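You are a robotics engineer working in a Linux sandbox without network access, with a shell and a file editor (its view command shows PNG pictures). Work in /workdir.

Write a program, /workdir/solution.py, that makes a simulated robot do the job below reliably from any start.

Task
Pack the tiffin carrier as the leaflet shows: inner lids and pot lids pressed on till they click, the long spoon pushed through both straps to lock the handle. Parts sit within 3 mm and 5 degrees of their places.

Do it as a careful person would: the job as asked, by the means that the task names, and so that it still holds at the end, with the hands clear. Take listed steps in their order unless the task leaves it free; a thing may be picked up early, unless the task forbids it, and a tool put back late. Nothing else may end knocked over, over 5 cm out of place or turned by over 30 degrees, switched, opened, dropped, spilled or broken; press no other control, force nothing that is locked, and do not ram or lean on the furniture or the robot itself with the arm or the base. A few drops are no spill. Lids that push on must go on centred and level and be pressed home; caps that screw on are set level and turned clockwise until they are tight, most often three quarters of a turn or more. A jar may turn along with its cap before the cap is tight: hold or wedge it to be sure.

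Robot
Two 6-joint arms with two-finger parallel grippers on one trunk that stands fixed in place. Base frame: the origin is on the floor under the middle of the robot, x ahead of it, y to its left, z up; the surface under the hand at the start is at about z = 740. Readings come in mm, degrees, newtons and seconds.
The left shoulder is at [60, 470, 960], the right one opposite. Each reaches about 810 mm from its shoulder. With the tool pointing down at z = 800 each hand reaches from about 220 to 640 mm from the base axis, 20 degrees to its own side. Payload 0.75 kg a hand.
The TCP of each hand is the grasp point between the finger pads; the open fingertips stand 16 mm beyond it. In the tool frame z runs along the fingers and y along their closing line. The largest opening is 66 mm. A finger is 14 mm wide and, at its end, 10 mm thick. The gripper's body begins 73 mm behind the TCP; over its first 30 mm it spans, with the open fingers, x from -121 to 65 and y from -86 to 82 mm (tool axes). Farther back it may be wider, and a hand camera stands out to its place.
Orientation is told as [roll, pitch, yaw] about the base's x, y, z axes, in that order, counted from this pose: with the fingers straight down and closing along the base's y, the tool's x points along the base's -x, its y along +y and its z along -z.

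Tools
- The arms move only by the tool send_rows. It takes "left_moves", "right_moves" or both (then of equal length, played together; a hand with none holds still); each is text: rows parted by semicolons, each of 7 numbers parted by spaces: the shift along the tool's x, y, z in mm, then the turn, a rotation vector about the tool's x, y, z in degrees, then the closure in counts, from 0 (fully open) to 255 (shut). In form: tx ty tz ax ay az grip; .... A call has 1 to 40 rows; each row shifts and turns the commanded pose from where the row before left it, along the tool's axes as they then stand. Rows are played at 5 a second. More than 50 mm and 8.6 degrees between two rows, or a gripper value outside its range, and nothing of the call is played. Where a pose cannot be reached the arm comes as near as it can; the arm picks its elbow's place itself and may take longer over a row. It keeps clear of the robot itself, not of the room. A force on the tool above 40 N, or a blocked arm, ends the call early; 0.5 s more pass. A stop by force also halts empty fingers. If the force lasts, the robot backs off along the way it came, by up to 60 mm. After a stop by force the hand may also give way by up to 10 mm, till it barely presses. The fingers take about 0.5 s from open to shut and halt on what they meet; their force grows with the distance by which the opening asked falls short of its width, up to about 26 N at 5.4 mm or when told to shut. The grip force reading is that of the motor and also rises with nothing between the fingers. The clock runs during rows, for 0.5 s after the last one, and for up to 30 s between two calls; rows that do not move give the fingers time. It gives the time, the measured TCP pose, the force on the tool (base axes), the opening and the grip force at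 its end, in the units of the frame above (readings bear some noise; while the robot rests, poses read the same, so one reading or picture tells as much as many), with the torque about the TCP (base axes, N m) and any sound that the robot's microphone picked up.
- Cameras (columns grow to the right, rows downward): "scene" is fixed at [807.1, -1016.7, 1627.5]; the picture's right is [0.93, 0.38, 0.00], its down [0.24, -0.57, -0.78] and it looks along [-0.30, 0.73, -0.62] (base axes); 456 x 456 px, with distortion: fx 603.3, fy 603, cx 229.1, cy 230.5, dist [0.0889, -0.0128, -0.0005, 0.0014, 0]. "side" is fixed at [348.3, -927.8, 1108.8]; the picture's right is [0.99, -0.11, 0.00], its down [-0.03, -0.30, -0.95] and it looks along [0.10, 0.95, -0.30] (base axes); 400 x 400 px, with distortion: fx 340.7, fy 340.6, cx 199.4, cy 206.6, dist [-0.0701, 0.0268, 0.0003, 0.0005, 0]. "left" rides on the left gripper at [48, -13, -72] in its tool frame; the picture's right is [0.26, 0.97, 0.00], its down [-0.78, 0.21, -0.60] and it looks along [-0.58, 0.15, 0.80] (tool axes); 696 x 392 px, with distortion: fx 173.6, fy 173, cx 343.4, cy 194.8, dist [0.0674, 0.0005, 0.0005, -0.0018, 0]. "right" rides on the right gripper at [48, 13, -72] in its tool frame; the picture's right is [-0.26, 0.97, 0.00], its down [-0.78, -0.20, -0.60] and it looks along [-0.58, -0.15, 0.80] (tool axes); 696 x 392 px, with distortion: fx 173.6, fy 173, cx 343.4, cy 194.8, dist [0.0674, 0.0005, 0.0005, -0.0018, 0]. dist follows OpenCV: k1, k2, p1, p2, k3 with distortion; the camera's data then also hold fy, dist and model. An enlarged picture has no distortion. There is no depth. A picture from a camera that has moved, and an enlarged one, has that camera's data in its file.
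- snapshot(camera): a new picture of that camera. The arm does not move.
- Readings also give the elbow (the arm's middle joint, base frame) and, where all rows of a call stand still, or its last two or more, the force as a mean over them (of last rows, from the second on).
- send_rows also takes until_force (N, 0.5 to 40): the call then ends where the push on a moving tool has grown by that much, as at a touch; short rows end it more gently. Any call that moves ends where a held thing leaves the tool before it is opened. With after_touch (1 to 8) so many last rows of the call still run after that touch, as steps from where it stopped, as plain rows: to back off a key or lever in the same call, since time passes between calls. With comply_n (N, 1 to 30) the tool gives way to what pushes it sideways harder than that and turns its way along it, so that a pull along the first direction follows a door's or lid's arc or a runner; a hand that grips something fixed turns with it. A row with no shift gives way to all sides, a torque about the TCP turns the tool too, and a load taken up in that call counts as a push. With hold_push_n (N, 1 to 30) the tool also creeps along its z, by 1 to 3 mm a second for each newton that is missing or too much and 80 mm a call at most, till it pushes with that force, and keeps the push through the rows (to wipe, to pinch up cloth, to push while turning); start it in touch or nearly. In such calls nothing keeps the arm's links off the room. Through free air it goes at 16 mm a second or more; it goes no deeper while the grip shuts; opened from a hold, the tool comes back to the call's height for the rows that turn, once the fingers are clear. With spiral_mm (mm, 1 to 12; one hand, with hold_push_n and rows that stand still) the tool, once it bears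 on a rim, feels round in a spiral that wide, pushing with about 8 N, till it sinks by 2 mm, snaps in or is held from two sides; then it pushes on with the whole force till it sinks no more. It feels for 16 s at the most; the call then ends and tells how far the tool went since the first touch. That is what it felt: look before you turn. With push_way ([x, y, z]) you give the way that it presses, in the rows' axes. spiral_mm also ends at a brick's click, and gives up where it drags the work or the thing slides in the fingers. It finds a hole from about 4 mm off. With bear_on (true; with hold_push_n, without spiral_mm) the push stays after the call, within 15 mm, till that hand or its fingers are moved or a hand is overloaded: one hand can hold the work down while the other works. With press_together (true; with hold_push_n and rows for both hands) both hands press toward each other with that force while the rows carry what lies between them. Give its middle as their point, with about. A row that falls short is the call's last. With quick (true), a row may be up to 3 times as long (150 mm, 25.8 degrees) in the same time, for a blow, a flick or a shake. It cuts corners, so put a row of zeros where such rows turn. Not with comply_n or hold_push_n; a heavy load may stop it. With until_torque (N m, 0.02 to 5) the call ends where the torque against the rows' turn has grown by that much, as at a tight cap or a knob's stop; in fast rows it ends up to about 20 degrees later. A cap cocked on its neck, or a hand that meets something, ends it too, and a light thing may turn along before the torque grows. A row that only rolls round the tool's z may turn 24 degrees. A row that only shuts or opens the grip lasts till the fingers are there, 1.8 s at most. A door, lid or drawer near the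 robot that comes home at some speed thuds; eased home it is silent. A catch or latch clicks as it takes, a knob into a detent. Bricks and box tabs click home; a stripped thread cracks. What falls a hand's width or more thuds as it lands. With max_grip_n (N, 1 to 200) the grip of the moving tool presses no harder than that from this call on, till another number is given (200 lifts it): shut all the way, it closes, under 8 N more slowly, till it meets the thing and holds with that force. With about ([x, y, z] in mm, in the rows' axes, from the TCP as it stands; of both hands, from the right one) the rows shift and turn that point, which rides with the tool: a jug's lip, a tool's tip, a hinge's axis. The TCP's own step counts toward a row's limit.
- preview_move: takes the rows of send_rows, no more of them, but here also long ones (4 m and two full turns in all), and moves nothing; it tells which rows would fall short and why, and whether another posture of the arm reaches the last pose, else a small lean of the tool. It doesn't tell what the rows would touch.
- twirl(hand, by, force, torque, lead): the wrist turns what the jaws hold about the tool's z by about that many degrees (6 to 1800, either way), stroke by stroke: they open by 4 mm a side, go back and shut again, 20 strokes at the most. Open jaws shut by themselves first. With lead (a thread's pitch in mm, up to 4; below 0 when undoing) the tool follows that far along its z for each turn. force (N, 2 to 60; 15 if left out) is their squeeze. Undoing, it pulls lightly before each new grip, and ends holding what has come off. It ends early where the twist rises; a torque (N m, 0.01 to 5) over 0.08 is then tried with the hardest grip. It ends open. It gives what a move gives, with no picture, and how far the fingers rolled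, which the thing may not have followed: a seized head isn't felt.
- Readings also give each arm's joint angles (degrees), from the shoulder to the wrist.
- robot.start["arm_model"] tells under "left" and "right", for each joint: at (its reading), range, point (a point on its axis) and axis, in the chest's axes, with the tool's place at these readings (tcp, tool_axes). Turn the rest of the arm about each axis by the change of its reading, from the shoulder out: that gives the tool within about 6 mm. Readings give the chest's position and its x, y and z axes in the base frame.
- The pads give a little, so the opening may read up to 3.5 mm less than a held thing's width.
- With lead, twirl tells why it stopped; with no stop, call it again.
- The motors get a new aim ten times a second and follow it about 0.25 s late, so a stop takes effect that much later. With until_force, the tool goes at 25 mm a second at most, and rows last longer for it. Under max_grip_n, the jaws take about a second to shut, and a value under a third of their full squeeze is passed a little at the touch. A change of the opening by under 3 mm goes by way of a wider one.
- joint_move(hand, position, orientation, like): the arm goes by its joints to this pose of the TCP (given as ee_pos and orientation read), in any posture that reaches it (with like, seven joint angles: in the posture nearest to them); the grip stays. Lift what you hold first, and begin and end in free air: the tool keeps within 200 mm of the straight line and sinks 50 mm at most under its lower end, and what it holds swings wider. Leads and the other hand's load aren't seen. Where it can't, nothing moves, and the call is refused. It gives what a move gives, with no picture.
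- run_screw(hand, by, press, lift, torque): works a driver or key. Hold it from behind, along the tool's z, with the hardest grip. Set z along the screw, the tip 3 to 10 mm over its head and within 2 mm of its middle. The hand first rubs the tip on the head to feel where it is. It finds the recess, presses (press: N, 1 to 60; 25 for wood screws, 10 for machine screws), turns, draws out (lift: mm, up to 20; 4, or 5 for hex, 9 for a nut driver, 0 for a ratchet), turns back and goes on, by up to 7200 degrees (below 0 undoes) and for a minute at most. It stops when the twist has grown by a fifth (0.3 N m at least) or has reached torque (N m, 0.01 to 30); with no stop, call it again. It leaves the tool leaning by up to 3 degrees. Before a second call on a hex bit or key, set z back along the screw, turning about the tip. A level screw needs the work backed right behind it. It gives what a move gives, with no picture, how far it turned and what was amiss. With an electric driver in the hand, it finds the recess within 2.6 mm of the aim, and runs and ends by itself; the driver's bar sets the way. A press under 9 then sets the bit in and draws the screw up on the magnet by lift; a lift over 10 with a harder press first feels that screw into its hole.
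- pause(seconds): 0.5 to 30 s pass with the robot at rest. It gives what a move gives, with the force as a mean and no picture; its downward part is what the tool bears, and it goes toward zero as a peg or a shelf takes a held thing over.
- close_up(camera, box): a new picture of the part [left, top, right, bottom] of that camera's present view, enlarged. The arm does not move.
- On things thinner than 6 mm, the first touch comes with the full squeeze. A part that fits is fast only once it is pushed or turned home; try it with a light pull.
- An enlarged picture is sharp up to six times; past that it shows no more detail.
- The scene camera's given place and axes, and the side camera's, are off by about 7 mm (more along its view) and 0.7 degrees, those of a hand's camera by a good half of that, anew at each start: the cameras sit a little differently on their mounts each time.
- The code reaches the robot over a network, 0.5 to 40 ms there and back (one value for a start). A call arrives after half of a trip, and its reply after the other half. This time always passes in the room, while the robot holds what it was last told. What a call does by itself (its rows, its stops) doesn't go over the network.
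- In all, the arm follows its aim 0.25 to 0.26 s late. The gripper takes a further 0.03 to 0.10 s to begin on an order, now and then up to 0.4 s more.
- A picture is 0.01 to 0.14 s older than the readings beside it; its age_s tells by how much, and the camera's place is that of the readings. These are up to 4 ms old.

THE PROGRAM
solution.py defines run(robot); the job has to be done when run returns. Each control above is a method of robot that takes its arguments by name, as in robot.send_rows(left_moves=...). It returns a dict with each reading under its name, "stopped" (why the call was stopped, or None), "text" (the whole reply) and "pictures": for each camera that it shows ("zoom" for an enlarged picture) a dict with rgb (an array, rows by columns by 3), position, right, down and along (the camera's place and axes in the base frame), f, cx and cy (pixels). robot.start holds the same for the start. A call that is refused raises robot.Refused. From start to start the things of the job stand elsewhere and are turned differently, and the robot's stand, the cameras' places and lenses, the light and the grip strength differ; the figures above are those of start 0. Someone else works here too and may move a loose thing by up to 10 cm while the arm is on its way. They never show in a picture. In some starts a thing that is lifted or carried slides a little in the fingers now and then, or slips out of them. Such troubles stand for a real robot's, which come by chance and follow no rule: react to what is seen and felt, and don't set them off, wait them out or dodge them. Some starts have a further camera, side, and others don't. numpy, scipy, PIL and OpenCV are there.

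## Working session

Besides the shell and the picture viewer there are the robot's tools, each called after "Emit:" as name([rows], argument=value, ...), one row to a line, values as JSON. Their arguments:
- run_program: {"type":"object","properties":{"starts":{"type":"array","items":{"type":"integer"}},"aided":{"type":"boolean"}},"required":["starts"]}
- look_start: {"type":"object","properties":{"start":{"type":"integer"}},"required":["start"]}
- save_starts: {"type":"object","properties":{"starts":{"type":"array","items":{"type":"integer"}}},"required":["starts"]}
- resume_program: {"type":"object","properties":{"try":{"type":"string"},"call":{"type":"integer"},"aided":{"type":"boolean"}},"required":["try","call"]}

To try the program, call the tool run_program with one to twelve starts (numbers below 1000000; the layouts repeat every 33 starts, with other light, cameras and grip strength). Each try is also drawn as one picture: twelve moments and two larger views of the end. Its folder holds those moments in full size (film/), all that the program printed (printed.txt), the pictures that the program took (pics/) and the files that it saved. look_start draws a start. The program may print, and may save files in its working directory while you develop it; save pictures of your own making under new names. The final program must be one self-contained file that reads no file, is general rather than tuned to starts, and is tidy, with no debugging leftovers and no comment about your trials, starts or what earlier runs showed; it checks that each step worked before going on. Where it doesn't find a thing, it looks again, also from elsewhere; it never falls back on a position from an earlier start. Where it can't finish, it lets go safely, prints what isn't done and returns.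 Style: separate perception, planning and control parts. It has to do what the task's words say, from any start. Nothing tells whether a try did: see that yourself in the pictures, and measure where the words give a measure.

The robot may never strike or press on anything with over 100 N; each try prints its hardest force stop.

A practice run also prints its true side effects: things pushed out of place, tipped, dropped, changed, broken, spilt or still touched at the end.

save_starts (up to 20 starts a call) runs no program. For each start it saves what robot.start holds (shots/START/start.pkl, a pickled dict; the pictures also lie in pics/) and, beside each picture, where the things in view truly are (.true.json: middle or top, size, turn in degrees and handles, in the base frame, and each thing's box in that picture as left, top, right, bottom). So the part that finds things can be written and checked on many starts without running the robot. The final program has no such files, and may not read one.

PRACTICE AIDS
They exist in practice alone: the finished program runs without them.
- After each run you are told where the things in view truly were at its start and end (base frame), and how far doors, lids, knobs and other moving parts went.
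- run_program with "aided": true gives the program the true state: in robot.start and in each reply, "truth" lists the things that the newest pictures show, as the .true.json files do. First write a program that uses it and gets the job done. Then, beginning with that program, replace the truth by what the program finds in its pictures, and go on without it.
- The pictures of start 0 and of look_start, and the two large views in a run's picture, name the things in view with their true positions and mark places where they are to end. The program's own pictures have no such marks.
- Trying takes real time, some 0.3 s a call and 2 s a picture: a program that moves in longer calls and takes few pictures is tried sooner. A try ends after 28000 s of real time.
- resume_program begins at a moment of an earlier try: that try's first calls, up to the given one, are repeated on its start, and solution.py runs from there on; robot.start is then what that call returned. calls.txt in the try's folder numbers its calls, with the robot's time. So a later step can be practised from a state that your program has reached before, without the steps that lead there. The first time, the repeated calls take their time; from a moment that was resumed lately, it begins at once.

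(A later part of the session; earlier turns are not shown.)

Emit:
run_program(starts=[1,5,6,8,13,14,15,17,20,21,11,30], aided=true)

```text
start 1: the program ran to its end; ended at 1852 s after 817 calls; force stops 0; side effects: none; picture: runs/028_start1/film.png
truly, at the start (base frame, mm): carrier frame middle [465.0, 120.0, 875.0], turned -90.0 degrees; rice tier middle [600.0, -40.0, 777.0], turned -90.0 degrees; dal tier middle [707.0, 269.0, 774.0], turned 146.0 degrees; rasam tier middle [616.0, 428.0, 777.0], turned 4.0 degrees; empty tier middle [450.0, -40.0, 777.0], turned -90.0 degrees; spice powder pot middle [660.0, -156.0, 762.0], turned -57.0 degrees; cashew pot middle [580.0, -249.0, 762.0], turned -155.0 degrees; carrier lid middle [598.0, 110.0, 764.0], turned -91.0 degrees; carrier handle middle [385.0, -180.0, 777.0], turned -90.0 degrees; long spoon middle [362.0, 128.0, 768.0], turned -90.0 degrees; inner lid middle [450.0, 280.0, 758.0], turned -90.0 degrees; inner lid middle [384.0, 482.0, 758.0], turned 104.0 degrees; pot lid middle [496.0, -295.0, 760.0], turned -144.0 degrees; pot lid middle [475.0, -155.0, 760.0], turned -90.0 degrees; spoon rest middle [362.0, 145.0, 760.0], turned -90.0 degrees; blue board middle [510.0, 120.0, 745.0], turned -90.0 degrees
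truly, at the end (base frame, mm): carrier frame middle [471.0, 125.0, 875.0], turned -82.0 degrees; rice tier middle [471.0, 125.0, 781.0], turned 16.0 degrees; dal tier middle [435.0, 120.0, 835.0], turned -164.0 degrees; rasam tier middle [616.0, 428.0, 777.0], turned 4.0 degrees; empty tier middle [450.0, -40.0, 777.0], turned -90.0 degrees; spice powder pot middle [660.0, -156.0, 762.0], turned -57.0 degrees; cashew pot middle [580.0, -249.0, 762.0], turned -155.0 degrees; carrier lid middle [617.0, 136.0, 764.0], turned -59.0 degrees; carrier handle middle [385.0, -180.0, 777.0], turned -90.0 degrees; long spoon middle [362.0, 128.0, 768.0], turned -90.0 degrees; inner lid middle [450.0, 280.0, 758.0], turned -90.0 degrees; inner lid middle [384.0, 482.0, 758.0], turned 104.0 degrees; pot lid middle [496.0, -295.0, 760.0], turned -144.0 degrees; pot lid middle [475.0, -155.0, 760.0], turned -90.0 degrees; spoon rest middle [362.0, 145.0, 760.0], turned -90.0 degrees
rice tier: stopped in row 5 (right hand): the arm was blocked; the commanded pose is now the measured one
dal tier: stopped in row 5 (left hand): the held thing left the tool; the commanded pose is now the measured one
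dal tier: the dal tier was not found
dal tier: the dal tier was not found
dal tier: the dal tier was not found
dal tier: the dal tier was not found
dal tier: the dal tier was not found
aborted

start 5: the program ran to its end; ended at 1820 s after 802 calls; force stops 0; side effects: none; picture: runs/028_start5/film.png
truly, at the start (base frame, mm): carrier frame middle [465.0, 70.0, 875.0], turned -90.0 degrees; rice tier middle [600.0, -90.0, 777.0], turned -90.0 degrees; dal tier middle [716.0, 264.0, 773.0], turned 59.0 degrees; rasam tier middle [587.0, 442.0, 777.0], turned -80.0 degrees; empty tier middle [450.0, -90.0, 777.0], turned -90.0 degrees; spice powder pot middle [534.0, -276.0, 762.0], turned -139.0 degrees; cashew pot middle [533.0, -369.0, 759.0], turned 38.0 degrees; carrier lid middle [620.0, 70.0, 764.0], turned -90.0 degrees; carrier handle middle [385.0, -230.0, 777.0], turned -90.0 degrees; long spoon middle [362.0, 78.0, 768.0], turned -90.0 degrees; inner lid middle [450.0, 230.0, 758.0], turned -90.0 degrees; inner lid middle [359.0, 410.0, 758.0], turned 69.0 degrees; pot lid middle [629.0, -346.0, 760.0], turned -163.0 degrees; pot lid middle [475.0, -205.0, 760.0], turned -90.0 degrees; spoon rest middle [362.0, 95.0, 760.0], turned -90.0 degrees; blue board middle [510.0, 70.0, 745.0], turned -90.0 degrees
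truly, at the end (base frame, mm): carrier frame middle [465.0, 70.0, 875.0], turned -90.0 degrees; rice tier middle [465.0, 70.0, 781.0], turned -74.0 degrees; dal tier middle [793.0, 201.0, 767.0], turned 54.0 degrees; rasam tier middle [587.0, 442.0, 777.0], turned -80.0 degrees; empty tier middle [450.0, -90.0, 777.0], turned -90.0 degrees; spice powder pot middle [534.0, -276.0, 762.0], turned -139.0 degrees; cashew pot middle [533.0, -369.0, 759.0], turned 38.0 degrees; carrier lid middle [620.0, 70.0, 764.0], turned -90.0 degrees; carrier handle middle [385.0, -230.0, 777.0], turned -90.0 degrees; long spoon middle [362.0, 78.0, 768.0], turned -90.0 degrees; inner lid middle [450.0, 230.0, 758.0], turned -90.0 degrees; inner lid middle [359.0, 410.0, 758.0], turned 69.0 degrees; pot lid middle [629.0, -346.0, 760.0], turned -163.0 degrees; pot lid middle [475.0, -205.0, 760.0], turned -90.0 degrees
dal tier: the dal tier is not where it was
dal tier: the dal tier was not found
dal tier: the dal tier was not found
dal tier: the dal tier was not found
dal tier: the dal tier was not found
dal tier: the dal tier was not found
dal tier: the dal tier was not found
aborted

start 6: the program ran to its end; ended at 1134 s after 832 calls; force stops 0; side effects: none; picture: runs/028_start6/film.png
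truly, at the start (base frame, mm): carrier frame middle [465.0, 70.0, 875.0], turned -90.0 degrees; rice tier middle [600.0, -90.0, 777.0], turned -90.0 degrees; dal tier middle [668.0, 228.0, 777.0], turned 94.0 degrees; rasam tier middle [568.0, 373.0, 777.0], turned 95.0 degrees; empty tier middle [450.0, -90.0, 777.0], turned -90.0 degrees; spice powder pot middle [596.0, -209.0, 762.0], turned -163.0 degrees; cashew pot middle [625.0, -312.0, 762.0], turned 25.0 degrees; carrier lid middle [616.0, 90.0, 764.0], turned -91.0 degrees; carrier handle middle [385.0, -230.0, 777.0], turned -90.0 degrees; long spoon middle [362.0, 78.0, 768.0], turned -90.0 degrees; inner lid middle [450.0, 230.0, 758.0], turned -90.0 degrees; inner lid middle [364.0, 426.0, 758.0], turned -60.0 degrees; pot lid middle [477.0, -326.0, 760.0], turned 139.0 degrees; pot lid middle [475.0, -205.0, 760.0], turned -90.0 degrees; spoon rest middle [362.0, 95.0, 760.0], turned -90.0 degrees; blue board middle [510.0, 70.0, 745.0], turned -90.0 degrees
truly, at the end (base frame, mm): carrier frame middle [465.0, 70.0, 875.0], turned -90.0 degrees; rice tier middle [465.0, 69.0, 781.0], turned -79.0 degrees; dal tier middle [465.0, 69.0, 830.0], turned 116.0 degrees; rasam tier middle [464.0, 70.0, 879.0], turned 65.0 degrees; empty tier middle [465.0, 70.0, 928.0], turned -77.0 degrees; spice powder pot middle [465.0, 95.0, 918.0], turned -94.0 degrees; cashew pot middle [466.0, 44.0, 918.0], turned 70.0 degrees; carrier lid middle [466.0, 70.0, 964.0], turned -31.0 degrees; carrier handle middle [465.0, 70.0, 1005.0], turned 91.0 degrees; long spoon middle [465.0, 49.0, 983.0], turned -90.0 degrees; inner lid middle [465.0, 69.0, 843.0], turned -105.0 degrees; inner lid middle [464.0, 70.0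, 892.0], turned -99.0 degrees; pot lid middle [465.0, 95.0, 937.0], turned -120.0 degrees; pot lid middle [466.0, 44.0, 937.0], turned -91.0 degrees
The carrier is packed.

start 8: the program ran to its end; ended at 1147 s after 836 calls; force stops 0; side effects: none; picture: runs/028_start8/film.png
truly, at the start (base frame, mm): carrier frame middle [415.0, -80.0, 875.0], turned -90.0 degrees; rice tier middle [550.0, -240.0, 777.0], turned -90.0 degrees; dal tier middle [606.0, 73.0, 777.0], turned 143.0 degrees; rasam tier middle [550.0, 275.0, 777.0], turned 47.0 degrees; empty tier middle [400.0, -240.0, 777.0], turned -90.0 degrees; spice powder pot middle [540.0, -348.0, 762.0], turned 150.0 degrees; cashew pot middle [611.0, -507.0, 762.0], turned 72.0 degrees; carrier lid middle [570.0, -80.0, 764.0], turned -90.0 degrees; carrier handle middle [335.0, -380.0, 777.0], turned -90.0 degrees; long spoon middle [312.0, -72.0, 768.0], turned -90.0 degrees; inner lid middle [401.0, 110.0, 758.0], turned -95.0 degrees; inner lid middle [345.0, 273.0, 758.0], turned -27.0 degrees; pot lid middle [466.0, -500.0, 760.0], turned -49.0 degrees; pot lid middle [429.0, -344.0, 760.0], turned 6.0 degrees; spoon rest middle [312.0, -55.0, 760.0], turned -90.0 degrees; blue board middle [460.0, -80.0, 745.0], turned -90.0 degrees
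truly, at the end (base frame, mm): carrier frame middle [416.0, -80.0, 875.0], turned -89.0 degrees; rice tier middle [416.0, -79.0, 781.0], turned -55.0 degrees; dal tier middle [416.0, -79.0, 830.0], turned 158.0 degrees; rasam tier middle [415.0, -79.0, 879.0], turned -13.0 degrees; empty tier middle [415.0, -80.0, 928.0], turned -99.0 degrees; spice powder pot middle [414.0, -53.0, 918.0], turned 176.0 degrees; cashew pot middle [416.0, -107.0, 918.0], turned 142.0 degrees; carrier lid middle [415.0, -79.0, 964.0], turned -149.0 degrees; carrier handle middle [416.0, -78.0, 1005.0], turned -89.0 degrees; long spoon middle [416.0, -101.0, 983.0], turned -90.0 degrees; inner lid middle [416.0, -79.0, 843.0], turned -124.0 degrees; inner lid middle [415.0, -79.0, 892.0], turned -86.0 degrees; pot lid middle [414.0, -53.0, 937.0], turned -29.0 degrees; pot lid middle [416.0, -107.0, 937.0], turned 42.0 degrees; orange t-shirt middle [389.0, 512.0, 778.0]
rice tier: the rice tier is not in the fingers
rice tier: stopped in row 1 (right hand): the held thing left the tool; the commanded pose is now the measured one
rice tier: the rice tier is not where it was
dal tier: the dal tier is not in the fingers
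dal tier: stopped in row 1 (left hand): the held thing left the tool; the commanded pose is now the measured one
The carrier is packed.

start 13: the program ran to its end; ended at 987 s after 737 calls; force stops 0; side effects: none; picture: runs/028_start13/film.png
truly, at the start (base frame, mm): carrier frame middle [415.0, 70.0, 875.0], turned -90.0 degrees; rice tier middle [566.0, -131.0, 777.0], turned 115.0 degrees; dal tier middle [627.0, 211.0, 777.0], turned -167.0 degrees; rasam tier middle [629.0, 419.0, 777.0], turned 122.0 degrees; empty tier middle [400.0, -90.0, 777.0], turned -90.0 degrees; spice powder pot middle [289.0, -110.0, 762.0], turned 62.0 degrees; cashew pot middle [411.0, -319.0, 762.0], turned -88.0 degrees; carrier lid middle [570.0, 70.0, 764.0], turned -90.0 degrees; carrier handle middle [313.0, -277.0, 777.0], turned -57.0 degrees; long spoon middle [312.0, 78.0, 768.0], turned -90.0 degrees; inner lid middle [421.0, 228.0, 758.0], turned 159.0 degrees; inner lid middle [308.0, 394.0, 758.0], turned -117.0 degrees; pot lid middle [491.0, -369.0, 757.0], turned 155.0 degrees; pot lid middle [417.0, -194.0, 760.0], turned -63.0 degrees; spoon rest middle [312.0, 95.0, 760.0], turned -90.0 degrees; blue board middle [460.0, 70.0, 745.0], turned -90.0 degrees
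truly, at the end (base frame, mm): carrier frame middle [415.0, 70.0, 875.0], turned -90.0 degrees; rice tier middle [414.0, 70.0, 781.0], turned 86.0 degrees; dal tier middle [413.0, 71.0, 830.0], turned 172.0 degrees; rasam tier middle [413.0, 72.0, 879.0], turned 72.0 degrees; empty tier middle [413.0, 72.0, 928.0], turned -78.0 degrees; spice powder pot middle [413.0, 98.0, 918.0], turned 108.0 degrees; cashew pot middle [414.0, 44.0, 918.0], turned -70.0 degrees; carrier lid middle [414.0, 72.0, 964.0], turned -33.0 degrees; carrier handle middle [414.0, 71.0, 1005.0], turned 90.0 degrees; long spoon middle [415.0, 50.0, 983.0], turned -90.0 degrees; inner lid middle [413.0, 71.0, 843.0], turned -33.0 degrees; inner lid middle [413.0, 72.0, 892.0], turned -139.0 degrees; pot lid middle [413.0, 98.0, 937.0], turned -79.0 degrees; pot lid middle [414.0, 44.0, 937.0], turned -161.0 degrees
The carrier is packed.

start 14: the program ran to its end; ended at 1013 s after 881 calls; force stops 0; side effects: none; picture: runs/028_start14/film.png
truly, at the start (base frame, mm): carrier frame middle [411.0, -26.0, 875.0], turned -89.0 degrees; rice tier middle [559.0, -194.0, 777.0], turned 101.0 degrees; dal tier middle [639.0, 150.0, 775.0], turned 88.0 degrees; rasam tier middle [532.0, 320.0, 777.0], turned 148.0 degrees; empty tier middle [399.0, -186.0, 777.0], turned -89.0 degrees; spice powder pot middle [516.0, -299.0, 762.0], turned -89.0 degrees; cashew pot middle [585.0, -432.0, 762.0], turned 134.0 degrees; carrier lid middle [566.0, -23.0, 764.0], turned -89.0 degrees; carrier handle middle [310.0, -273.0, 777.0], turned 91.0 degrees; long spoon middle [309.0, -20.0, 768.0], turned -89.0 degrees; inner lid middle [430.0, 124.0, 758.0], turned 176.0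 degrees; inner lid middle [318.0, 289.0, 758.0], turned 68.0 degrees; pot lid middle [493.0, -405.0, 760.0], turned 66.0 degrees; pot lid middle [426.0, -301.0, 760.0], turned -89.0 degrees; spoon rest middle [308.0, -3.0, 760.0], turned -89.0 degrees; blue board middle [456.0, -25.0, 745.0], turned -89.0 degrees
truly, at the end (base frame, mm): carrier frame middle [413.0, -26.0, 875.0], turned -87.0 degrees; rice tier middle [413.0, -25.0, 781.0], turned 129.0 degrees; dal tier middle [413.0, -25.0, 830.0], turned 92.0 degrees; rasam tier middle [413.0, -24.0, 879.0], turned 82.0 degrees; empty tier middle [413.0, -24.0, 928.0], turned -76.0 degrees; spice powder pot middle [411.0, 1.0, 918.0], turned -77.0 degrees; cashew pot middle [414.0, -52.0, 918.0], turned 177.0 degrees; carrier lid middle [413.0, -25.0, 964.0], turned -147.0 degrees; carrier handle middle [413.0, -25.0, 1005.0], turned 93.0 degrees; long spoon middle [413.0, -48.0, 983.0], turned -87.0 degrees; inner lid middle [413.0, -25.0, 843.0], turned -93.0 degrees; inner lid middle [413.0, -24.0, 892.0], turned 12.0 degrees; pot lid middle [411.0, 1.0, 937.0], turned 80.0 degrees; pot lid middle [414.0, -52.0, 937.0], turned -87.0 degrees; orange t-shirt middle [389.0, 562.0, 778.0]
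The carrier is packed.

start 15: the program ran to its end; ended at 955 s after 844 calls; force stops 0; side effects: none; picture: runs/028_start15/film.png
truly, at the start (base frame, mm): carrier frame middle [465.0, -30.0, 875.0], turned -90.0 degrees; rice tier middle [600.0, -190.0, 777.0], turned -90.0 degrees; dal tier middle [674.0, 125.0, 777.0], turned -70.0 degrees; rasam tier middle [633.0, 304.0, 777.0], turned -52.0 degrees; empty tier middle [450.0, -190.0, 777.0], turned -90.0 degrees; spice powder pot middle [565.0, -305.0, 762.0], turned -90.0 degrees; cashew pot middle [636.0, -395.0, 762.0], turned -100.0 degrees; carrier lid middle [617.0, -44.0, 764.0], turned 20.0 degrees; carrier handle middle [353.0, -287.0, 777.0], turned -88.0 degrees; long spoon middle [362.0, -22.0, 768.0], turned -90.0 degrees; inner lid middle [507.0, 130.0, 758.0], turned -12.0 degrees; inner lid middle [417.0, 316.0, 758.0], turned -42.0 degrees; pot lid middle [527.0, -468.0, 757.0], turned -59.0 degrees; pot lid middle [443.0, -345.0, 760.0], turned -141.0 degrees; spoon rest middle [362.0, -5.0, 760.0], turned -90.0 degrees; blue board middle [510.0, -30.0, 745.0], turned -90.0 degrees
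truly, at the end (base frame, mm): carrier frame middle [468.0, -26.0, 875.0], turned -90.0 degrees; rice tier middle [469.0, -25.0, 781.0], turned -67.0 degrees; dal tier middle [470.0, -25.0, 830.0], turned -49.0 degrees; rasam tier middle [470.0, -24.0, 879.0], turned -101.0 degrees; empty tier middle [471.0, -24.0, 928.0], turned -79.0 degrees; spice powder pot middle [473.0, 3.0, 918.0], turned -47.0 degrees; cashew pot middle [473.0, -50.0, 918.0], turned -51.0 degrees; carrier lid middle [472.0, -24.0, 964.0], turned -26.0 degrees; carrier handle middle [467.0, -25.0, 1005.0], turned 90.0 degrees; long spoon middle [470.0, -47.0, 983.0], turned -90.0 degrees; inner lid middle [470.0, -25.0, 843.0], turned -20.0 degrees; inner lid middle [470.0, -24.0, 892.0], turned -103.0 degrees; pot lid middle [473.0, 3.0, 937.0], turned -5.0 degrees; pot lid middle [473.0, -50.0, 937.0], turned -88.0 degrees; orange t-shirt middle [439.0, 562.0, 778.0]
The carrier is packed.

start 17: the program ran to its end; ended at 1128 s after 856 calls; force stops 0; side effects: none; picture: runs/028_start17/film.png
truly, at the start (base frame, mm): carrier frame middle [415.0, 70.0, 875.0], turned -90.0 degrees; rice tier middle [550.0, -90.0, 777.0], turned -90.0 degrees; dal tier middle [550.0, 230.0, 777.0], turned -90.0 degrees; rasam tier middle [548.0, 414.0, 777.0], turned 30.0 degrees; empty tier middle [400.0, -90.0, 777.0], turned -90.0 degrees; spice powder pot middle [574.0, -203.0, 762.0], turned 92.0 degrees; cashew pot middle [412.0, -355.0, 762.0], turned -35.0 degrees; carrier lid middle [570.0, 70.0, 764.0], turned -90.0 degrees; carrier handle middle [335.0, -230.0, 777.0], turned -90.0 degrees; long spoon middle [312.0, 78.0, 768.0], turned -90.0 degrees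; inner lid middle [400.0, 230.0, 758.0], turned -90.0 degrees; inner lid middle [352.0, 395.0, 758.0], turned 10.0 degrees; pot lid middle [425.0, -285.0, 760.0], turned -90.0 degrees; pot lid middle [425.0, -205.0, 760.0], turned -90.0 degrees; spoon rest middle [312.0, 95.0, 760.0], turned -90.0 degrees; blue board middle [460.0, 70.0, 745.0], turned -90.0 degrees
truly, at the end (base frame, mm): carrier frame middle [414.0, 73.0, 875.0], turned -91.0 degrees; rice tier middle [414.0, 74.0, 781.0], turned -128.0 degrees; dal tier middle [415.0, 74.0, 830.0], turned -122.0 degrees; rasam tier middle [414.0, 75.0, 879.0], turned -20.0 degrees; empty tier middle [413.0, 75.0, 928.0], turned -79.0 degrees; spice powder pot middle [413.0, 100.0, 918.0], turned 177.0 degrees; cashew pot middle [412.0, 49.0, 918.0], turned -69.0 degrees; carrier lid middle [414.0, 75.0, 964.0], turned -28.0 degrees; carrier handle middle [413.0, 74.0, 1005.0], turned 89.0 degrees; long spoon middle [414.0, 51.0, 983.0], turned -91.0 degrees; inner lid middle [415.0, 74.0, 843.0], turned -100.0 degrees; inner lid middle [414.0, 75.0, 892.0], turned -32.0 degrees; pot lid middle [413.0, 100.0, 937.0], turned 2.0 degrees; pot lid middle [412.0, 49.0, 937.0], turned 110.0 degrees
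The carrier is packed.

start 20: the program ran to its end; ended at 952 s after 768 calls; force stops 0; side effects: none; picture: runs/028_start20/film.png
truly, at the start (base frame, mm): carrier frame middle [415.0, 20.0, 875.0], turned -90.0 degrees; rice tier middle [550.0, -140.0, 777.0], turned -90.0 degrees; dal tier middle [550.0, 180.0, 777.0], turned -90.0 degrees; rasam tier middle [654.0, 334.0, 774.0], turned -70.0 degrees; empty tier middle [400.0, -140.0, 777.0], turned -90.0 degrees; spice powder pot middle [495.0, -251.0, 762.0], turned -23.0 degrees; cashew pot middle [609.0, -344.0, 762.0], turned 44.0 degrees; carrier lid middle [570.0, 20.0, 764.0], turned -90.0 degrees; carrier handle middle [335.0, -280.0, 777.0], turned -90.0 degrees; long spoon middle [312.0, 28.0, 768.0], turned -90.0 degrees; inner lid middle [400.0, 180.0, 758.0], turned -90.0 degrees; inner lid middle [490.0, 330.0, 758.0], turned 159.0 degrees; pot lid middle [505.0, -398.0, 760.0], turned -110.0 degrees; pot lid middle [407.0, -322.0, 760.0], turned -6.0 degrees; spoon rest middle [312.0, 45.0, 760.0], turned -90.0 degrees; blue board middle [460.0, 20.0, 745.0], turned -90.0 degrees
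truly, at the end (base frame, mm): carrier frame middle [415.0, 20.0, 875.0], turned -90.0 degrees; rice tier middle [415.0, 20.0, 781.0], turned -71.0 degrees; dal tier middle [416.0, 20.0, 830.0], turned -112.0 degrees; rasam tier middle [416.0, 20.0, 879.0], turned -70.0 degrees; empty tier middle [415.0, 20.0, 928.0], turned -78.0 degrees; spice powder pot middle [413.0, 48.0, 918.0], turned 0.0 degrees; cashew pot middle [415.0, -6.0, 918.0], turned 85.0 degrees; carrier lid middle [415.0, 21.0, 964.0], turned -29.0 degrees; carrier handle middle [415.0, 22.0, 1005.0], turned 89.0 degrees; long spoon middle [414.0, -4.0, 983.0], turned -91.0 degrees; inner lid middle [416.0, 20.0, 843.0], turned -91.0 degrees; inner lid middle [416.0, 20.0, 892.0], turned 118.0 degrees; pot lid middle [413.0, 48.0, 937.0], turned -102.0 degrees; pot lid middle [415.0, -6.0, 937.0], turned -28.0 degrees; orange t-shirt middle [388.0, 612.0, 778.0]
The carrier is packed.

start 21: the program ran to its end; ended at 1053 s after 817 calls; force stops 0; side effects: none; picture: runs/028_start21/film.png
truly, at the start (base frame, mm): carrier frame middle [415.0, -30.0, 875.0], turned -90.0 degrees; rice tier middle [550.0, -190.0, 777.0], turned -90.0 degrees; dal tier middle [631.0, 121.0, 777.0], turned 112.0 degrees; rasam tier middle [652.0, 300.0, 775.0], turned 126.0 degrees; empty tier middle [400.0, -190.0, 777.0], turned -90.0 degrees; spice powder pot middle [525.0, -294.0, 762.0], turned -150.0 degrees; cashew pot middle [362.0, -444.0, 762.0], turned 95.0 degrees; carrier lid middle [570.0, -30.0, 764.0], turned -90.0 degrees; carrier handle middle [335.0, -330.0, 777.0], turned -90.0 degrees; long spoon middle [312.0, -22.0, 768.0], turned -90.0 degrees; inner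 lid middle [400.0, 130.0, 758.0], turned -90.0 degrees; inner lid middle [423.0, 288.0, 758.0], turned -56.0 degrees; pot lid middle [457.0, -471.0, 756.0], turned 139.0 degrees; pot lid middle [425.0, -305.0, 760.0], turned -90.0 degrees; spoon rest middle [312.0, -5.0, 760.0], turned -90.0 degrees; blue board middle [460.0, -30.0, 745.0], turned -90.0 degrees
truly, at the end (base frame, mm): carrier frame middle [414.0, -31.0, 875.0], turned -90.0 degrees; rice tier middle [414.0, -30.0, 781.0], turned -70.0 degrees; dal tier middle [413.0, -30.0, 830.0], turned 92.0 degrees; rasam tier middle [413.0, -31.0, 879.0], turned 99.0 degrees; empty tier middle [413.0, -31.0, 928.0], turned -89.0 degrees; spice powder pot middle [413.0, -4.0, 918.0], turned -133.0 degrees; cashew pot middle [414.0, -58.0, 918.0], turned -167.0 degrees; carrier lid middle [413.0, -31.0, 964.0], turned -148.0 degrees; carrier handle middle [415.0, -30.0, 1005.0], turned -90.0 degrees; long spoon middle [415.0, -55.0, 983.0], turned -90.0 degrees; inner lid middle [413.0, -30.0, 843.0], turned -90.0 degrees; inner lid middle [413.0, -31.0, 892.0], turned -104.0 degrees; pot lid middle [413.0, -4.0, 937.0], turned -87.0 degrees; pot lid middle [414.0, -58.0, 937.0], turned -86.0 degrees; orange t-shirt middle [389.0, 562.0, 778.0]
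rasam tier: the rasam tier is not in the fingers
rasam tier: stopped in row 1 (left hand): the held thing left the tool; the commanded pose is now the measured one
The carrier is packed.

start 11: the program ran to its end; ended at 1353 s after 942 calls; force stops 0; side effects: none; picture: runs/028_start11/film.png
truly, at the start (base frame, mm): carrier frame middle [415.0, 70.0, 875.0], turned -90.0 degrees; rice tier middle [586.0, -98.0, 777.0], turned 2.0 degrees; dal tier middle [609.0, 221.0, 777.0], turned 1.0 degrees; rasam tier middle [640.0, 387.0, 776.0], turned 130.0 degrees; empty tier middle [400.0, -90.0, 777.0], turned -90.0 degrees; spice powder pot middle [515.0, -205.0, 762.0], turned -90.0 degrees; cashew pot middle [529.0, -276.0, 762.0], turned -163.0 degrees; carrier lid middle [570.0, 70.0, 764.0], turned -90.0 degrees; carrier handle middle [335.0, -230.0, 777.0], turned -90.0 degrees; long spoon middle [312.0, 78.0, 768.0], turned -90.0 degrees; inner lid middle [384.0, 274.0, 758.0], turned 59.0 degrees; inner lid middle [331.0, 446.0, 758.0], turned 173.0 degrees; pot lid middle [441.0, -336.0, 760.0], turned -91.0 degrees; pot lid middle [422.0, -216.0, 760.0], turned 15.0 degrees; orange t-shirt middle [389.0, 662.0, 778.0]; blue plastic basin middle [495.0, 657.0, 765.0], turned -90.0 degrees
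truly, at the end (base frame, mm): carrier frame middle [415.0, 70.0, 875.0], turned -90.0 degrees; rice tier middle [414.0, 70.0, 781.0], turned 33.0 degrees; dal tier middle [414.0, 71.0, 830.0], turned -30.0 degrees; rasam tier middle [414.0, 70.0, 879.0], turned 65.0 degrees; empty tier middle [414.0, 71.0, 928.0], turned -78.0 degrees; spice powder pot middle [413.0, 97.0, 918.0], turned -37.0 degrees; cashew pot middle [415.0, 44.0, 918.0], turned 174.0 degrees; carrier lid middle [414.0, 71.0, 964.0], turned -30.0 degrees; carrier handle middle [415.0, 71.0, 1005.0], turned 90.0 degrees; long spoon middle [416.0, 49.0, 983.0], turned -90.0 degrees; inner lid middle [414.0, 71.0, 843.0], turned 11.0 degrees; inner lid middle [414.0, 70.0, 892.0], turned 136.0 degrees; pot lid middle [413.0, 97.0, 937.0], turned 9.0 degrees; pot lid middle [415.0, 44.0, 937.0], turned -96.0 degrees
rasam tier: the rasam tier is not in the fingers
rasam tier: stopped in row 1 (left hand): the held thing left the tool; the commanded pose is now the measured one
cashew pot: something has been moved
The carrier is packed.

start 30: the program ran to its end; ended at 1011 s after 757 calls; force stops 0; side effects: none; picture: runs/028_start30/film.png
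truly, at the start (base frame, mm): carrier frame middle [465.0, -30.0, 875.0], turned -90.0 degrees; rice tier middle [600.0, -190.0, 777.0], turned -90.0 degrees; dal tier middle [600.0, 130.0, 777.0], turned -90.0 degrees; rasam tier middle [640.0, 282.0, 777.0], turned 150.0 degrees; empty tier middle [450.0, -190.0, 777.0], turned -90.0 degrees; spice powder pot middle [565.0, -305.0, 762.0], turned -90.0 degrees; cashew pot middle [629.0, -448.0, 762.0], turned 94.0 degrees; carrier lid middle [611.0, -23.0, 764.0], turned -171.0 degrees; carrier handle middle [394.0, -415.0, 777.0], turned -67.0 degrees; long spoon middle [362.0, -22.0, 768.0], turned -90.0 degrees; inner lid middle [450.0, 130.0, 758.0], turned -90.0 degrees; inner lid middle [385.0, 286.0, 758.0], turned 119.0 degrees; pot lid middle [546.0, -415.0, 760.0], turned 159.0 degrees; pot lid middle [475.0, -305.0, 760.0], turned -90.0 degrees; spoon rest middle [362.0, -5.0, 760.0], turned -90.0 degrees; blue board middle [510.0, -30.0, 745.0], turned -90.0 degrees
truly, at the end (base frame, mm): carrier frame middle [465.0, -28.0, 875.0], turned -91.0 degrees; rice tier middle [465.0, -28.0, 781.0], turned -69.0 degrees; dal tier middle [465.0, -28.0, 830.0], turned -61.0 degrees; rasam tier middle [464.0, -29.0, 879.0], turned 110.0 degrees; empty tier middle [464.0, -28.0, 928.0], turned -82.0 degrees; spice powder pot middle [467.0, -1.0, 918.0], turned -49.0 degrees; cashew pot middle [465.0, -55.0, 918.0], turned 147.0 degrees; carrier lid middle [465.0, -28.0, 964.0], turned 122.0 degrees; carrier handle middle [465.0, -28.0, 1005.0], turned 89.0 degrees; long spoon middle [466.0, -50.0, 983.0], turned -91.0 degrees; inner lid middle [465.0, -28.0, 843.0], turned -100.0 degrees; inner lid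 middle [464.0, -29.0, 892.0], turned 67.0 degrees; pot lid middle [467.0, -1.0, 937.0], turned -178.0 degrees; pot lid middle [465.0, -55.0, 937.0], turned -52.0 degrees; orange t-shirt middle [439.0, 562.0, 778.0]
spice pot's lid: the pot lid is not where it was
The carrier is packed.
```

```bash
cd /workdir; ls runs/028_start1 runs/028_start1/film; cut -c1-260 runs/028_start1/log.txt | head -70
```

```text
runs/028_start1:
calls.txt
events.pkl
film
film.png
log.txt
pics
printed.txt
solution.py

runs/028_start1/film:
00_0s.png
01_46s.png
02_111s.png
03_178s.png
04_281s.png
05_391s.png
06_573s.png
07_825s.png
08_1095s.png
09_1368s.png
10_1627s.png
11_1852s.png
[37 67] survey missing [] board (511.7 127.5) l(0.1 0.1 0.4 1.9 0.3 0.9)(-3.5 0.6 -2.0) r(-0.2 -0.0 -0.3 2.2 -1.6 1.5)(-6.8 4.8 3.8)
[37 67]     rasam tier(614.8 437.4 750.3) dal tier(702.3 279.4 748.7)^8 rice tier(603.0 -31.2 750.9) empty tier(453.7 -33.7 750.7) carrier lid(600.1 118.6 751.1) inner lid(380.8 488.9 752.1) inner lid(449.4 287.4 752.5) frame(466.9 127.1 751.0) pot lid(502.8 -
[37 67] == pick rice tier right rating 1 tilt 39 heading 39>61 
[48 116]      glide (-0.0 0.9 0.3)
[49 117]    grasp: seen-survey (0.8 -1.5 1.0) tool err (-1.8 -0.5 0.9) width 2.7 157/93 282/90
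[50 118]      lag 28 (44.5 58.5 51.2 -7.9 33.4 6.4) (-0.1 -2.6 0.9 -0.6 -0.9 0.5)
[51 120]      lag 65 (44.5 58.3 50.6 -7.9 36.0 7.0) (-0.2 -5.6 0.7 -0.3 -0.9 -0.5)
[52 120]    lifted hand(3.8 4.9 -1.4)(0.8 0.7 5.4) lean 2.8/3 w 2.7 58/75
[52 120]      route 47 high 30
[53 125]    !! stopped in row 5 (right hand): the arm was blocked; the commanded pose is now the measured one None
[53 125]    MISHAP stopped in row 5 (right hand): the arm was blocked; the commanded pose is now the measured one  q (42.7 54.9 57.4 2.2 33.7 -9.6) first (44.0 51.4 53.7 -6.0 34.2 3.0) last (73.9 43.1 64.9 -26.0 34.0 31.5) F (-5.2 -4.0 -0.7)
[53 125]    put down at (582.2 -94.5 750.0)
[53 125]      route 12 high 0
[58 132]      glide (0.1 0.3 -0.0)
[59 133]      bear 4 (-0.4 0.5 0.7) F (-1.9 0.4 6.6)
[98 200] survey missing [] board (511.7 127.5) l(0.1 0.1 0.4 1.9 0.3 0.9)(-3.5 0.6 -2.0) r(-0.2 -0.0 -0.3 2.2 -1.6 1.5)(-6.8 4.8 3.8)
[98 200]     frame(466.7 127.1 750.2) rasam tier(615.4 437.7 749.5) dal tier(703.2 279.1 747.7)^8 rice tier(582.4 -92.9 751.1) empty tier(453.4 -33.4 751.0) carrier lid(600.2 118.7 750.9) inner lid(449.5 287.6 752.2) inner lid(381.1 489.1 752.0) pot lid(502.9 
[98 200] == pick rice tier right rating -0 tilt 39 heading 10>61 
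[108 238]      glide (0.9 0.5 1.3)
[109 239]    grasp: seen-survey (0.7 -0.8 0.1) tool err (-1.9 -0.4 0.2) width 3.4 65/84 1737/81 145/98 261/95
[112 242]    lifted hand(4.7 4.0 -2.7)(2.6 -0.8 3.7) lean 2.8/4 w 3.4 61/73
[112 242]      route 48 high 35
[115 249]    align (-128.7 -5.8 48.5) ERR(-0.7 -2.8 -0.5) hand(0.4 1.1 -1.6)(1.6 0.1 0.3) lean 0.4/1 fr (466.7 127.1 750.2) 0.3 -89.1 FAIL14/100 145/80
[118 252]    align (-35.0 1.8 47.6) ERR(-1.0 -2.2 -0.4) hand(-0.6 -0.2 -0.5)(0.0 0.5 -0.0) lean 0.4/1 fr (466.7 127.1 750.2) 0.3 -89.1 FAIL6/100 140/67
[125 257]    align* (-4.9 -0.1 17.3) ERR(-0.9 -1.1 0.3) hand(1.4 0.8 0.2)(0.5 -0.9 0.2) lean 1.1/1 fr (471.9 129.6 750.4) 0.1 -86.0 W7 W6 27/96 353/69 =352/76
[128 262]      glide (0.7 -1.6 -1.8)
[129 263]      bear 2 (2.2 -1.3 -0.4) F (-1.8 -2.7 4.1)
[133 268]      glide (-0.7 -1.8 -3.2)
[134 269]      bear 2 (-1.5 -0.4 1.2) F (5.6 6.1 -1.8)
[138 274]      glide (-0.4 1.5 4.2)
[139 275]      bear 2 (-0.0 -2.1 2.3) F (-4.7 -6.8 -1.5)
[143 280]      glide (2.3 1.1 3.7)
[144 281]      bear 2 (0.1 -0.2 -0.0) F (-0.9 -0.5 2.1)
[151 285]    inspect True stack 0,0 | (-0.6 -0.1 -0.2) 0.2 TRUE(0.0 0.0 0.0) tilt 0 frame (472.0 125.0) -83.0 W4 W3 53/100 546/79 =547/88
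[151 285] == pick carrier lid left rating 24 tilt 30 heading -80>-52 
[165 318]      glide (-0.5 0.7 0.2)
[166 319]    grasp: seen-survey (-0.1 -0.1 1.5) tool err (-0.3 1.1 -0.1) width 26.5 160/92 303/91
[169 322]    lifted hand(1.0 -0.8 0.3)(-0.1 -0.3 0.6) lean 0.7/0 w 26.5 88/97
[169 322]    put down at (618.5 143.7 750.0)
[169 322]      route 9 high 0
[174 328]      glide (0.5 3.2 -1.2)
[175 330]      bear 4 (0.6 2.3 1.9) F (-3.3 2.8 12.0)
[178 334] == pick dal tier left rating 20 tilt 32 heading 9>48 
[189 348]      glide (1.1 -1.0 0.6)
[190 349]    grasp: seen-survey (-0.8 0.7 0.8) tool err (-1.9 -1.6 0.4) width 3.1 88/97 122/97 214/93
[193 352]    lifted hand(6.6 0.6 -1.4)(0.2 0.2 5.8) lean 8.8/8 w 3.5 54/79
[193 352]      route 55 high 13
[196 360]    align (-126.6 -20.5 38.2) ERR(1.3 -9.2 20.2) hand(0.0 0.0 -0.0)(0.0 0.0 -0.0) lean 1.1/12 fr (473.5 133.1 750.0) 0.0 -81.6 38/92 FAIL116/38
[199 364]    align (-36.5 0.7 14.6) ERR(-1.6 0.0 1.6) hand(2.7 9.9 -14.3)(10.0 0.5 1.9) lean 9.9/10 fr (473.5 133.1 750.0) 0.0 -81.6 FAIL13/100 126/91
[200 368]    !! stopped in row 5 (left hand): the held thing left the tool; the commanded pose is now the measured one None
[200 368]    MISHAP stopped in row 5 (left hand): the held thing left the tool; the commanded pose is now the measured one  q (-60.0 24.0 98.3 45.2 65.2 -130.5) first (-59.5 26.9 92.4 41.0 71.5 -121.6) last (-60.4 22.9 98.7 45.5 65.1 -130.9) F (0.6 0.3 0.1)
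[307 599] survey missing ['tier'] board (511.7 127.5) l(0.1 0.1 0.4 1.9 0.3 0.9)(-3.5 0.6 -2.0) r(-0.2 -0.0 -0.3 2.2 -1.6 1.5)(-6.8 4.8 3.8)
[307 599]     frame(472.9 132.4 750.2) rice tier(472.8 133.1 754.2) carrier lid(619.1 145.1 750.9) inner lid(380.9 489.0 751.8) inner lid(449.5 287.4 752.1) pot lid(502.8 -288.9 751.6) pot lid(479.9 -148.9 751.5) cashew pot(586.7 -241.6 750.7) spice pot(665.2 
[307 599]    MISHAP the dal tier was not found 2574/60 5373/60 4252/61
[409 838] survey missing ['tier'] board (511.7 127.5) l(0.1 0.1 0.4 1.9 0.3 0.9)(-3.5 0.6 -2.0) r(-0.2 -0.0 -0.3 2.2 -1.6 1.5)(-6.8 4.8 3.8)
[409 838]     frame(473.0 132.3 749.9) rice tier(472.8 132.9 753.9) carrier lid(619.1 145.0 750.8) inner lid(380.9 489.0 751.8) inner lid(449.3 287.6 752.0) pot lid(502.9 -288.7 751.3) pot lid(479.9 -148.9 751.3) cashew pot(586.9 -241.3 750.8) spice pot(665.6 
[409 838]    MISHAP the dal tier was not found 2567/60 5381/60 4255/61
[511 1095] survey missing ['tier'] board (511.7 127.5) l(0.1 0.1 0.4 1.9 0.3 0.9)(-3.5 0.6 -2.0) r(-0.2 -0.0 -0.3 2.2 -1.6 1.5)(-6.8 4.8 3.8)
[511 1095]     frame(473.1 132.3 749.9) rice tier(472.9 132.9 753.9) carrier lid(619.1 144.9 750.9) inner lid(380.9 488.9 751.8) inner lid(449.4 287.4 752.1) pot lid(479.9 -148.9 751.4) pot lid(502.7 -288.9 751.8) cashew pot(586.7 -241.5 750.8) spice pot(665.9
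[511 1095]    MISHAP the dal tier was not found FAIL2560/59 5364/60 4261/61
[613 1339] survey missing ['tier'] board (511.7 127.5) l(0.1 0.1 0.4 1.9 0.3 0.9)(-3.5 0.6 -2.0) r(-0.2 -0.0 -0.3 2.2 -1.6 1.5)(-6.8 4.8 3.8)
[613 1339]     frame(472.9 132.4 750.3) rice tier(472.7 133.0 754.3) carrier lid(618.8 145.0 751.1) inner lid(380.9 488.9 752.1) inner lid(449.5 287.3 752.0) pot lid(502.7 -288.8 751.5) pot lid(479.9 -148.8 751.4) cashew pot(586.8 -241.4 750.7) spice pot(665.6
[613 1339]    MISHAP the dal tier was not found 2580/60 5376/61 4252/63
[715 1596] survey missing ['tier'] board (511.7 127.5) l(0.1 0.1 0.4 1.9 0.3 0.9)(-3.5 0.6 -2.0) r(-0.2 -0.0 -0.3 2.2 -1.6 1.5)(-6.8 4.8 3.8)
[715 1596]     frame(473.1 132.2 750.0) rice tier(472.9 132.8 754.0) carrier lid(619.0 144.8 751.0) inner lid(381.0 488.9 751.9) inner lid(449.4 287.3 752.1) pot lid(502.7 -288.9 751.5) pot lid(480.0 -148.9 751.2) cashew pot(586.7 -241.5 750.9) spice pot(665.7
[715 1596]    MISHAP the dal tier was not found 2597/60 5396/61 4257/62
[817 1852] survey missing ['tier'] board (511.7 127.5) l(0.1 0.1 0.4 1.9 0.3 0.9)(-3.5 0.6 -2.0) r(-0.2 -0.0 -0.3 2.2 -1.6 1.5)(-6.8 4.8 3.8)
[817 1852]     frame(473.0 132.1 749.6) rice tier(472.8 132.7 753.6) carrier lid(619.1 144.9 750.8) inner lid(380.8 488.9 751.8) inner lid(449.2 287.4 751.9) pot lid(502.8 -288.9 751.3) pot lid(479.9 -149.0 751.3) cashew pot(586.9 -241.4 750.4) spice pot(665.8
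[817 1852]    MISHAP the dal tier was not found 2593/60 5390/60 4251/61
[817 1852] end cpu 565
```

```bash
cd /workdir; cut -c1-420 runs/028_start5/log.txt | sed -n 1,32p; python3 dev/rel.py 028
```

```text
[37 66] survey missing [] board (509.0 64.4) l(1.2 0.3 -0.0 -5.2 -0.2 0.4)(-2.3 1.5 -0.1) r(0.3 0.5 -0.2 -3.0 0.5 -1.1)(-2.3 1.9 8.5)
[37 66]     rasam tier(590.2 435.7 751.5) dal tier(714.3 255.5 749.0)^7 rice tier(596.2 -97.2 751.7) empty tier(447.1 -95.4 752.1) carrier lid(618.9 62.3 752.1) inner lid(450.6 224.5 753.6) inner lid(361.1 405.6 754.2) frame(464.3 64.1 751.8) pot lid(624.5 -354.0 749.7) pot lid(471.3 -211.2 752.2) cashew pot(528.9 -372.2 747.7)^22 spice pot(529.7 -282.7 750.7) rest(361.0 89.3 751.9) spoon(361.8 73.0 771.6)^5 handle(3
[37 66] == pick rice tier right rating 20 tilt 39 heading 29>49 
[48 112]      glide (1.0 0.3 0.8)
[49 112]    grasp: seen-survey (1.2 -0.4 -0.6) tool err (-1.6 -0.5 0.3) width 4.0 174/88 311/85
[50 114]      lag 29 (41.2 50.7 66.2 -14.8 25.0 26.8) (0.1 -2.6 0.4 0.2 -0.4 -0.6)
[51 115]      lag 33 (41.2 47.2 65.8 -11.6 28.2 23.8) (0.2 -2.8 0.4 -0.8 -1.0 -0.0)
[52 115]    lifted hand(3.4 5.7 -3.5)(3.4 0.3 3.8) lean 3.9/4 w 4.5 83/73
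[52 115]      route 47 high 34
[55 123]    align (-132.2 4.2 45.1) ERR(-0.2 1.2 1.1) hand(-5.1 5.0 -9.3)(6.4 3.7 -1.2) lean 8.1/8 fr (464.3 64.1 751.8) 0.4 -90.5 FAIL6/100 196/82
[58 128]    align (-35.1 0.1 47.9) ERR(0.9 0.1 1.9) hand(-0.1 0.4 -0.5)(0.3 0.2 0.1) lean 0.8/0 fr (463.7 64.0 749.8) 0.0 -90.9 30/90 199/71
[65 133]    align* (-0.6 -2.3 13.2) ERR(-0.6 -0.3 0.2) hand(-0.4 0.2 -0.3)(0.2 0.3 0.0) lean 0.3/0 fr (464.7 64.2 752.1) 0.3 -91.5 W2 W3 37/100 404/78 =402/84
[68 137]      glide (-0.6 -0.3 -0.6)
[69 138]      bear 2 (-0.5 -0.4 -0.4) F (-1.6 -2.9 4.3)
[76 142]    inspect True stack 0,0 | (0.7 -0.0 0.1) 0.3 TRUE(0.0 0.0 0.0) tilt 0 frame (465.0 70.0) -90.0 W1 W4 89/98 554/71 =564/87
[76 142] == pick dal tier left rating 20 tilt 33 heading 9>39 
[85 163]    MISHAP the dal tier is not where it was 143/87 FAIL255/53
[190 388] survey missing ['tier'] board (509.0 64.4) l(1.2 0.3 -0.0 -5.2 -0.2 0.4)(-2.3 1.5 -0.1) r(0.3 0.5 -0.2 -3.0 0.5 -1.1)(-2.3 1.9 8.5)
[190 388]     rice tier(464.0 63.4 755.3) frame(464.0 64.1 751.3) carrier lid(619.2 62.1 751.6) inner lid(450.2 224.4 753.2) inner lid(361.1 405.6 754.2) pot lid(624.1 -354.1 750.3) pot lid(471.6 -211.3 751.6) cashew pot(529.2 -372.8 747.5)^21 spice pot(529.8 -283.1 750.3) rest(361.4 90.1 752.2) spoon(361.9 73.0 772.2)^7 handle(381.1 -235.0 751.3)
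[190 388]    MISHAP the dal tier was not found 2738/72 5291/74 3907/75
[292 619] survey missing ['tier'] board (509.0 64.4) l(1.2 0.3 -0.0 -5.2 -0.2 0.4)(-2.3 1.5 -0.1) r(0.3 0.5 -0.2 -3.0 0.5 -1.1)(-2.3 1.9 8.5)
[292 619]     rice tier(464.0 63.4 755.2) frame(464.0 64.1 751.2) carrier lid(619.2 62.3 751.7) inner lid(361.0 405.6 754.2) inner lid(450.7 224.4 752.7) pot lid(624.4 -354.0 750.2) pot lid(471.6 -211.3 751.6) cashew pot(529.3 -372.7 747.3)^20 spice pot(530.0 -283.2 750.4) rest(361.1 89.5 752.4) spoon(361.9 73.2 772.1)^8 handle(381.3 -235.1 751.3)
[292 619]    MISHAP the dal tier was not found 2752/73 5322/74 3917/75
[394 852] survey missing ['tier'] board (509.0 64.4) l(1.2 0.3 -0.0 -5.2 -0.2 0.4)(-2.3 1.5 -0.1) r(0.3 0.5 -0.2 -3.0 0.5 -1.1)(-2.3 1.9 8.5)
[394 852]     rice tier(463.8 63.5 755.3) frame(463.8 64.2 751.3) carrier lid(619.0 62.4 751.6) inner lid(450.1 224.6 753.5) inner lid(361.0 405.6 754.4) pot lid(624.2 -354.1 750.3) pot lid(471.7 -211.2 751.3) cashew pot(529.2 -372.6 747.8)^21 spice pot(529.8 -283.0 750.3) rest(361.1 89.9 752.4) spoon(361.9 73.1 772.0)^5 handle(381.4 -235.3 750.8)
[394 852]    MISHAP the dal tier was not found 2735/70 5295/72 3911/76
[496 1089] survey missing ['tier'] board (509.0 64.4) l(1.2 0.3 -0.0 -5.2 -0.2 0.4)(-2.3 1.5 -0.1) r(0.3 0.5 -0.2 -3.0 0.5 -1.1)(-2.3 1.9 8.5)
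[496 1089]     rice tier(464.0 63.3 755.1) frame(464.0 64.0 751.1) carrier lid(619.0 62.2 751.6) inner lid(450.4 224.5 753.3) inner lid(361.0 405.7 754.0) pot lid(624.3 -354.0 750.3) pot lid(471.8 -211.3 751.4) cashew pot(529.0 -372.5 747.9)^21 spice pot(529.9 -283.2 750.6) rest(361.1 89.9 752.2) spoon(361.7 72.8 771.9)^7 handle(381.2 -235.2 751.1)
[496 1089]    MISHAP the dal tier was not found 2791/74 5350/75 3904/75
[598 1327] survey missing ['tier'] board (509.0 64.4) l(1.2 0.3 -0.0 -5.2 -0.2 0.4)(-2.3 1.5 -0.1) r(0.3 0.5 -0.2 -3.0 0.5 -1.1)(-2.3 1.9 8.5)
[598 1327]     rice tier(464.0 63.5 755.3) frame(464.0 64.2 751.3) carrier lid(619.0 62.3 751.6) inner lid(450.2 224.3 753.7) inner lid(361.0 405.6 754.0) pot lid(624.2 -353.9 750.4) pot lid(471.6 -211.2 751.6) cashew pot(529.2 -372.6 747.7)^21 spice pot(529.8 -283.0 750.6) rest(361.4 90.4 752.5) spoon(361.9 73.2 772.1)^10 handle(381.3 -235.4 750.7)
[598 1327]    MISHAP the dal tier was not found 2761/72 5316/74 3906/76
('carrier lid', 'left') 5 final rms 1.6 max 2.2 shift mean [-0.2  0.7] rms closing 0.7 other 0.5
('carrier lid', 'right') 5 final rms 1.8 max 3.6 shift mean [-0.9  0.1] rms closing 0.6 other 0.9
('handle', 'right') 11 final rms 1.2 max 2.0 shift mean [-0.4 -0.6] rms closing 1.2 other 1.3
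('inner lid', 'left') 18 final rms 1.9 max 2.8 shift mean [-0.3  0.4] rms closing 1.2 other 1.2
('inner lid', 'right') 1 final rms 1.0 max 1.0 shift mean [-0.3  1. ] rms closing 1.0 other 0.3
('pot', 'left') 8 final rms 1.7 max 2.3 shift mean [-0.4  0.7] rms closing 0.6 other 0.9
     11:-0.5,-0.3 11:0.2,0.2 13:0.7,-1.5 13:0.7,-0.6 17:0.4,-1.3 17:0.5,-0.2 6:1.1,-1.2 6:0.4,-0.7
('pot', 'right') 13 final rms 1.4 max 3.0 shift mean [-0.   0.3] rms closing 0.9 other 0.8
     14:0.3,0.2 14:0.3,1.5 14:1.4,-0.6 15:-1.1,0.2 15:1.5,1.3 20:-0.3,1.7 20:-1.2,0.1 21:-0.2,0.4 21:1.1,0.7 30:-0.6,0.1 30:0.5,-0.3 8:1.2,-0.0 8:0.5,0.4
('pot lid', 'left') 15 final rms 2.0 max 3.8 shift mean [-0.2  0.5] rms closing 1.0 other 1.6
     11:-0.3,-2.2 11:-1.4,-0.9 11:-0.1,-1.6 13:0.1,-2.3 13:1.8,-0.3 15:0.7,-2.0 17:1.5,-3.5 17:-1.1,1.5 17:1.2,1.9 20:1.3,1.0 20:0.3,1.4 21:0.2,0.8 30:-1.4,0.3 6:-0.9,-0.7 6:-0.1,-0.3
('pot lid', 'right') 13 final rms 2.5 max 4.7 shift mean [-1.   0.1] rms closing 0.9 other 1.1
     14:0.6,-0.5 14:0.9,-1.0 14:1.8,-0.8 14:1.0,0.5 15:0.7,-1.3 15:0.6,0.5 20:0.4,-0.1 21:-0.7,-1.6 21:1.5,-2.7 21:0.2,-0.4 30:1.3,-0.8 8:0.2,-0.4 8:0.7,-0.5
('tier', 'left') 25 final rms 1.6 max 2.8 shift mean [ 0.4 -0. ] rms closing 0.8 other 1.0
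('tier', 'right') 18 final rms 1.2 max 3.6 shift mean [0.5 0.4] rms closing 0.9 other 1.2
```

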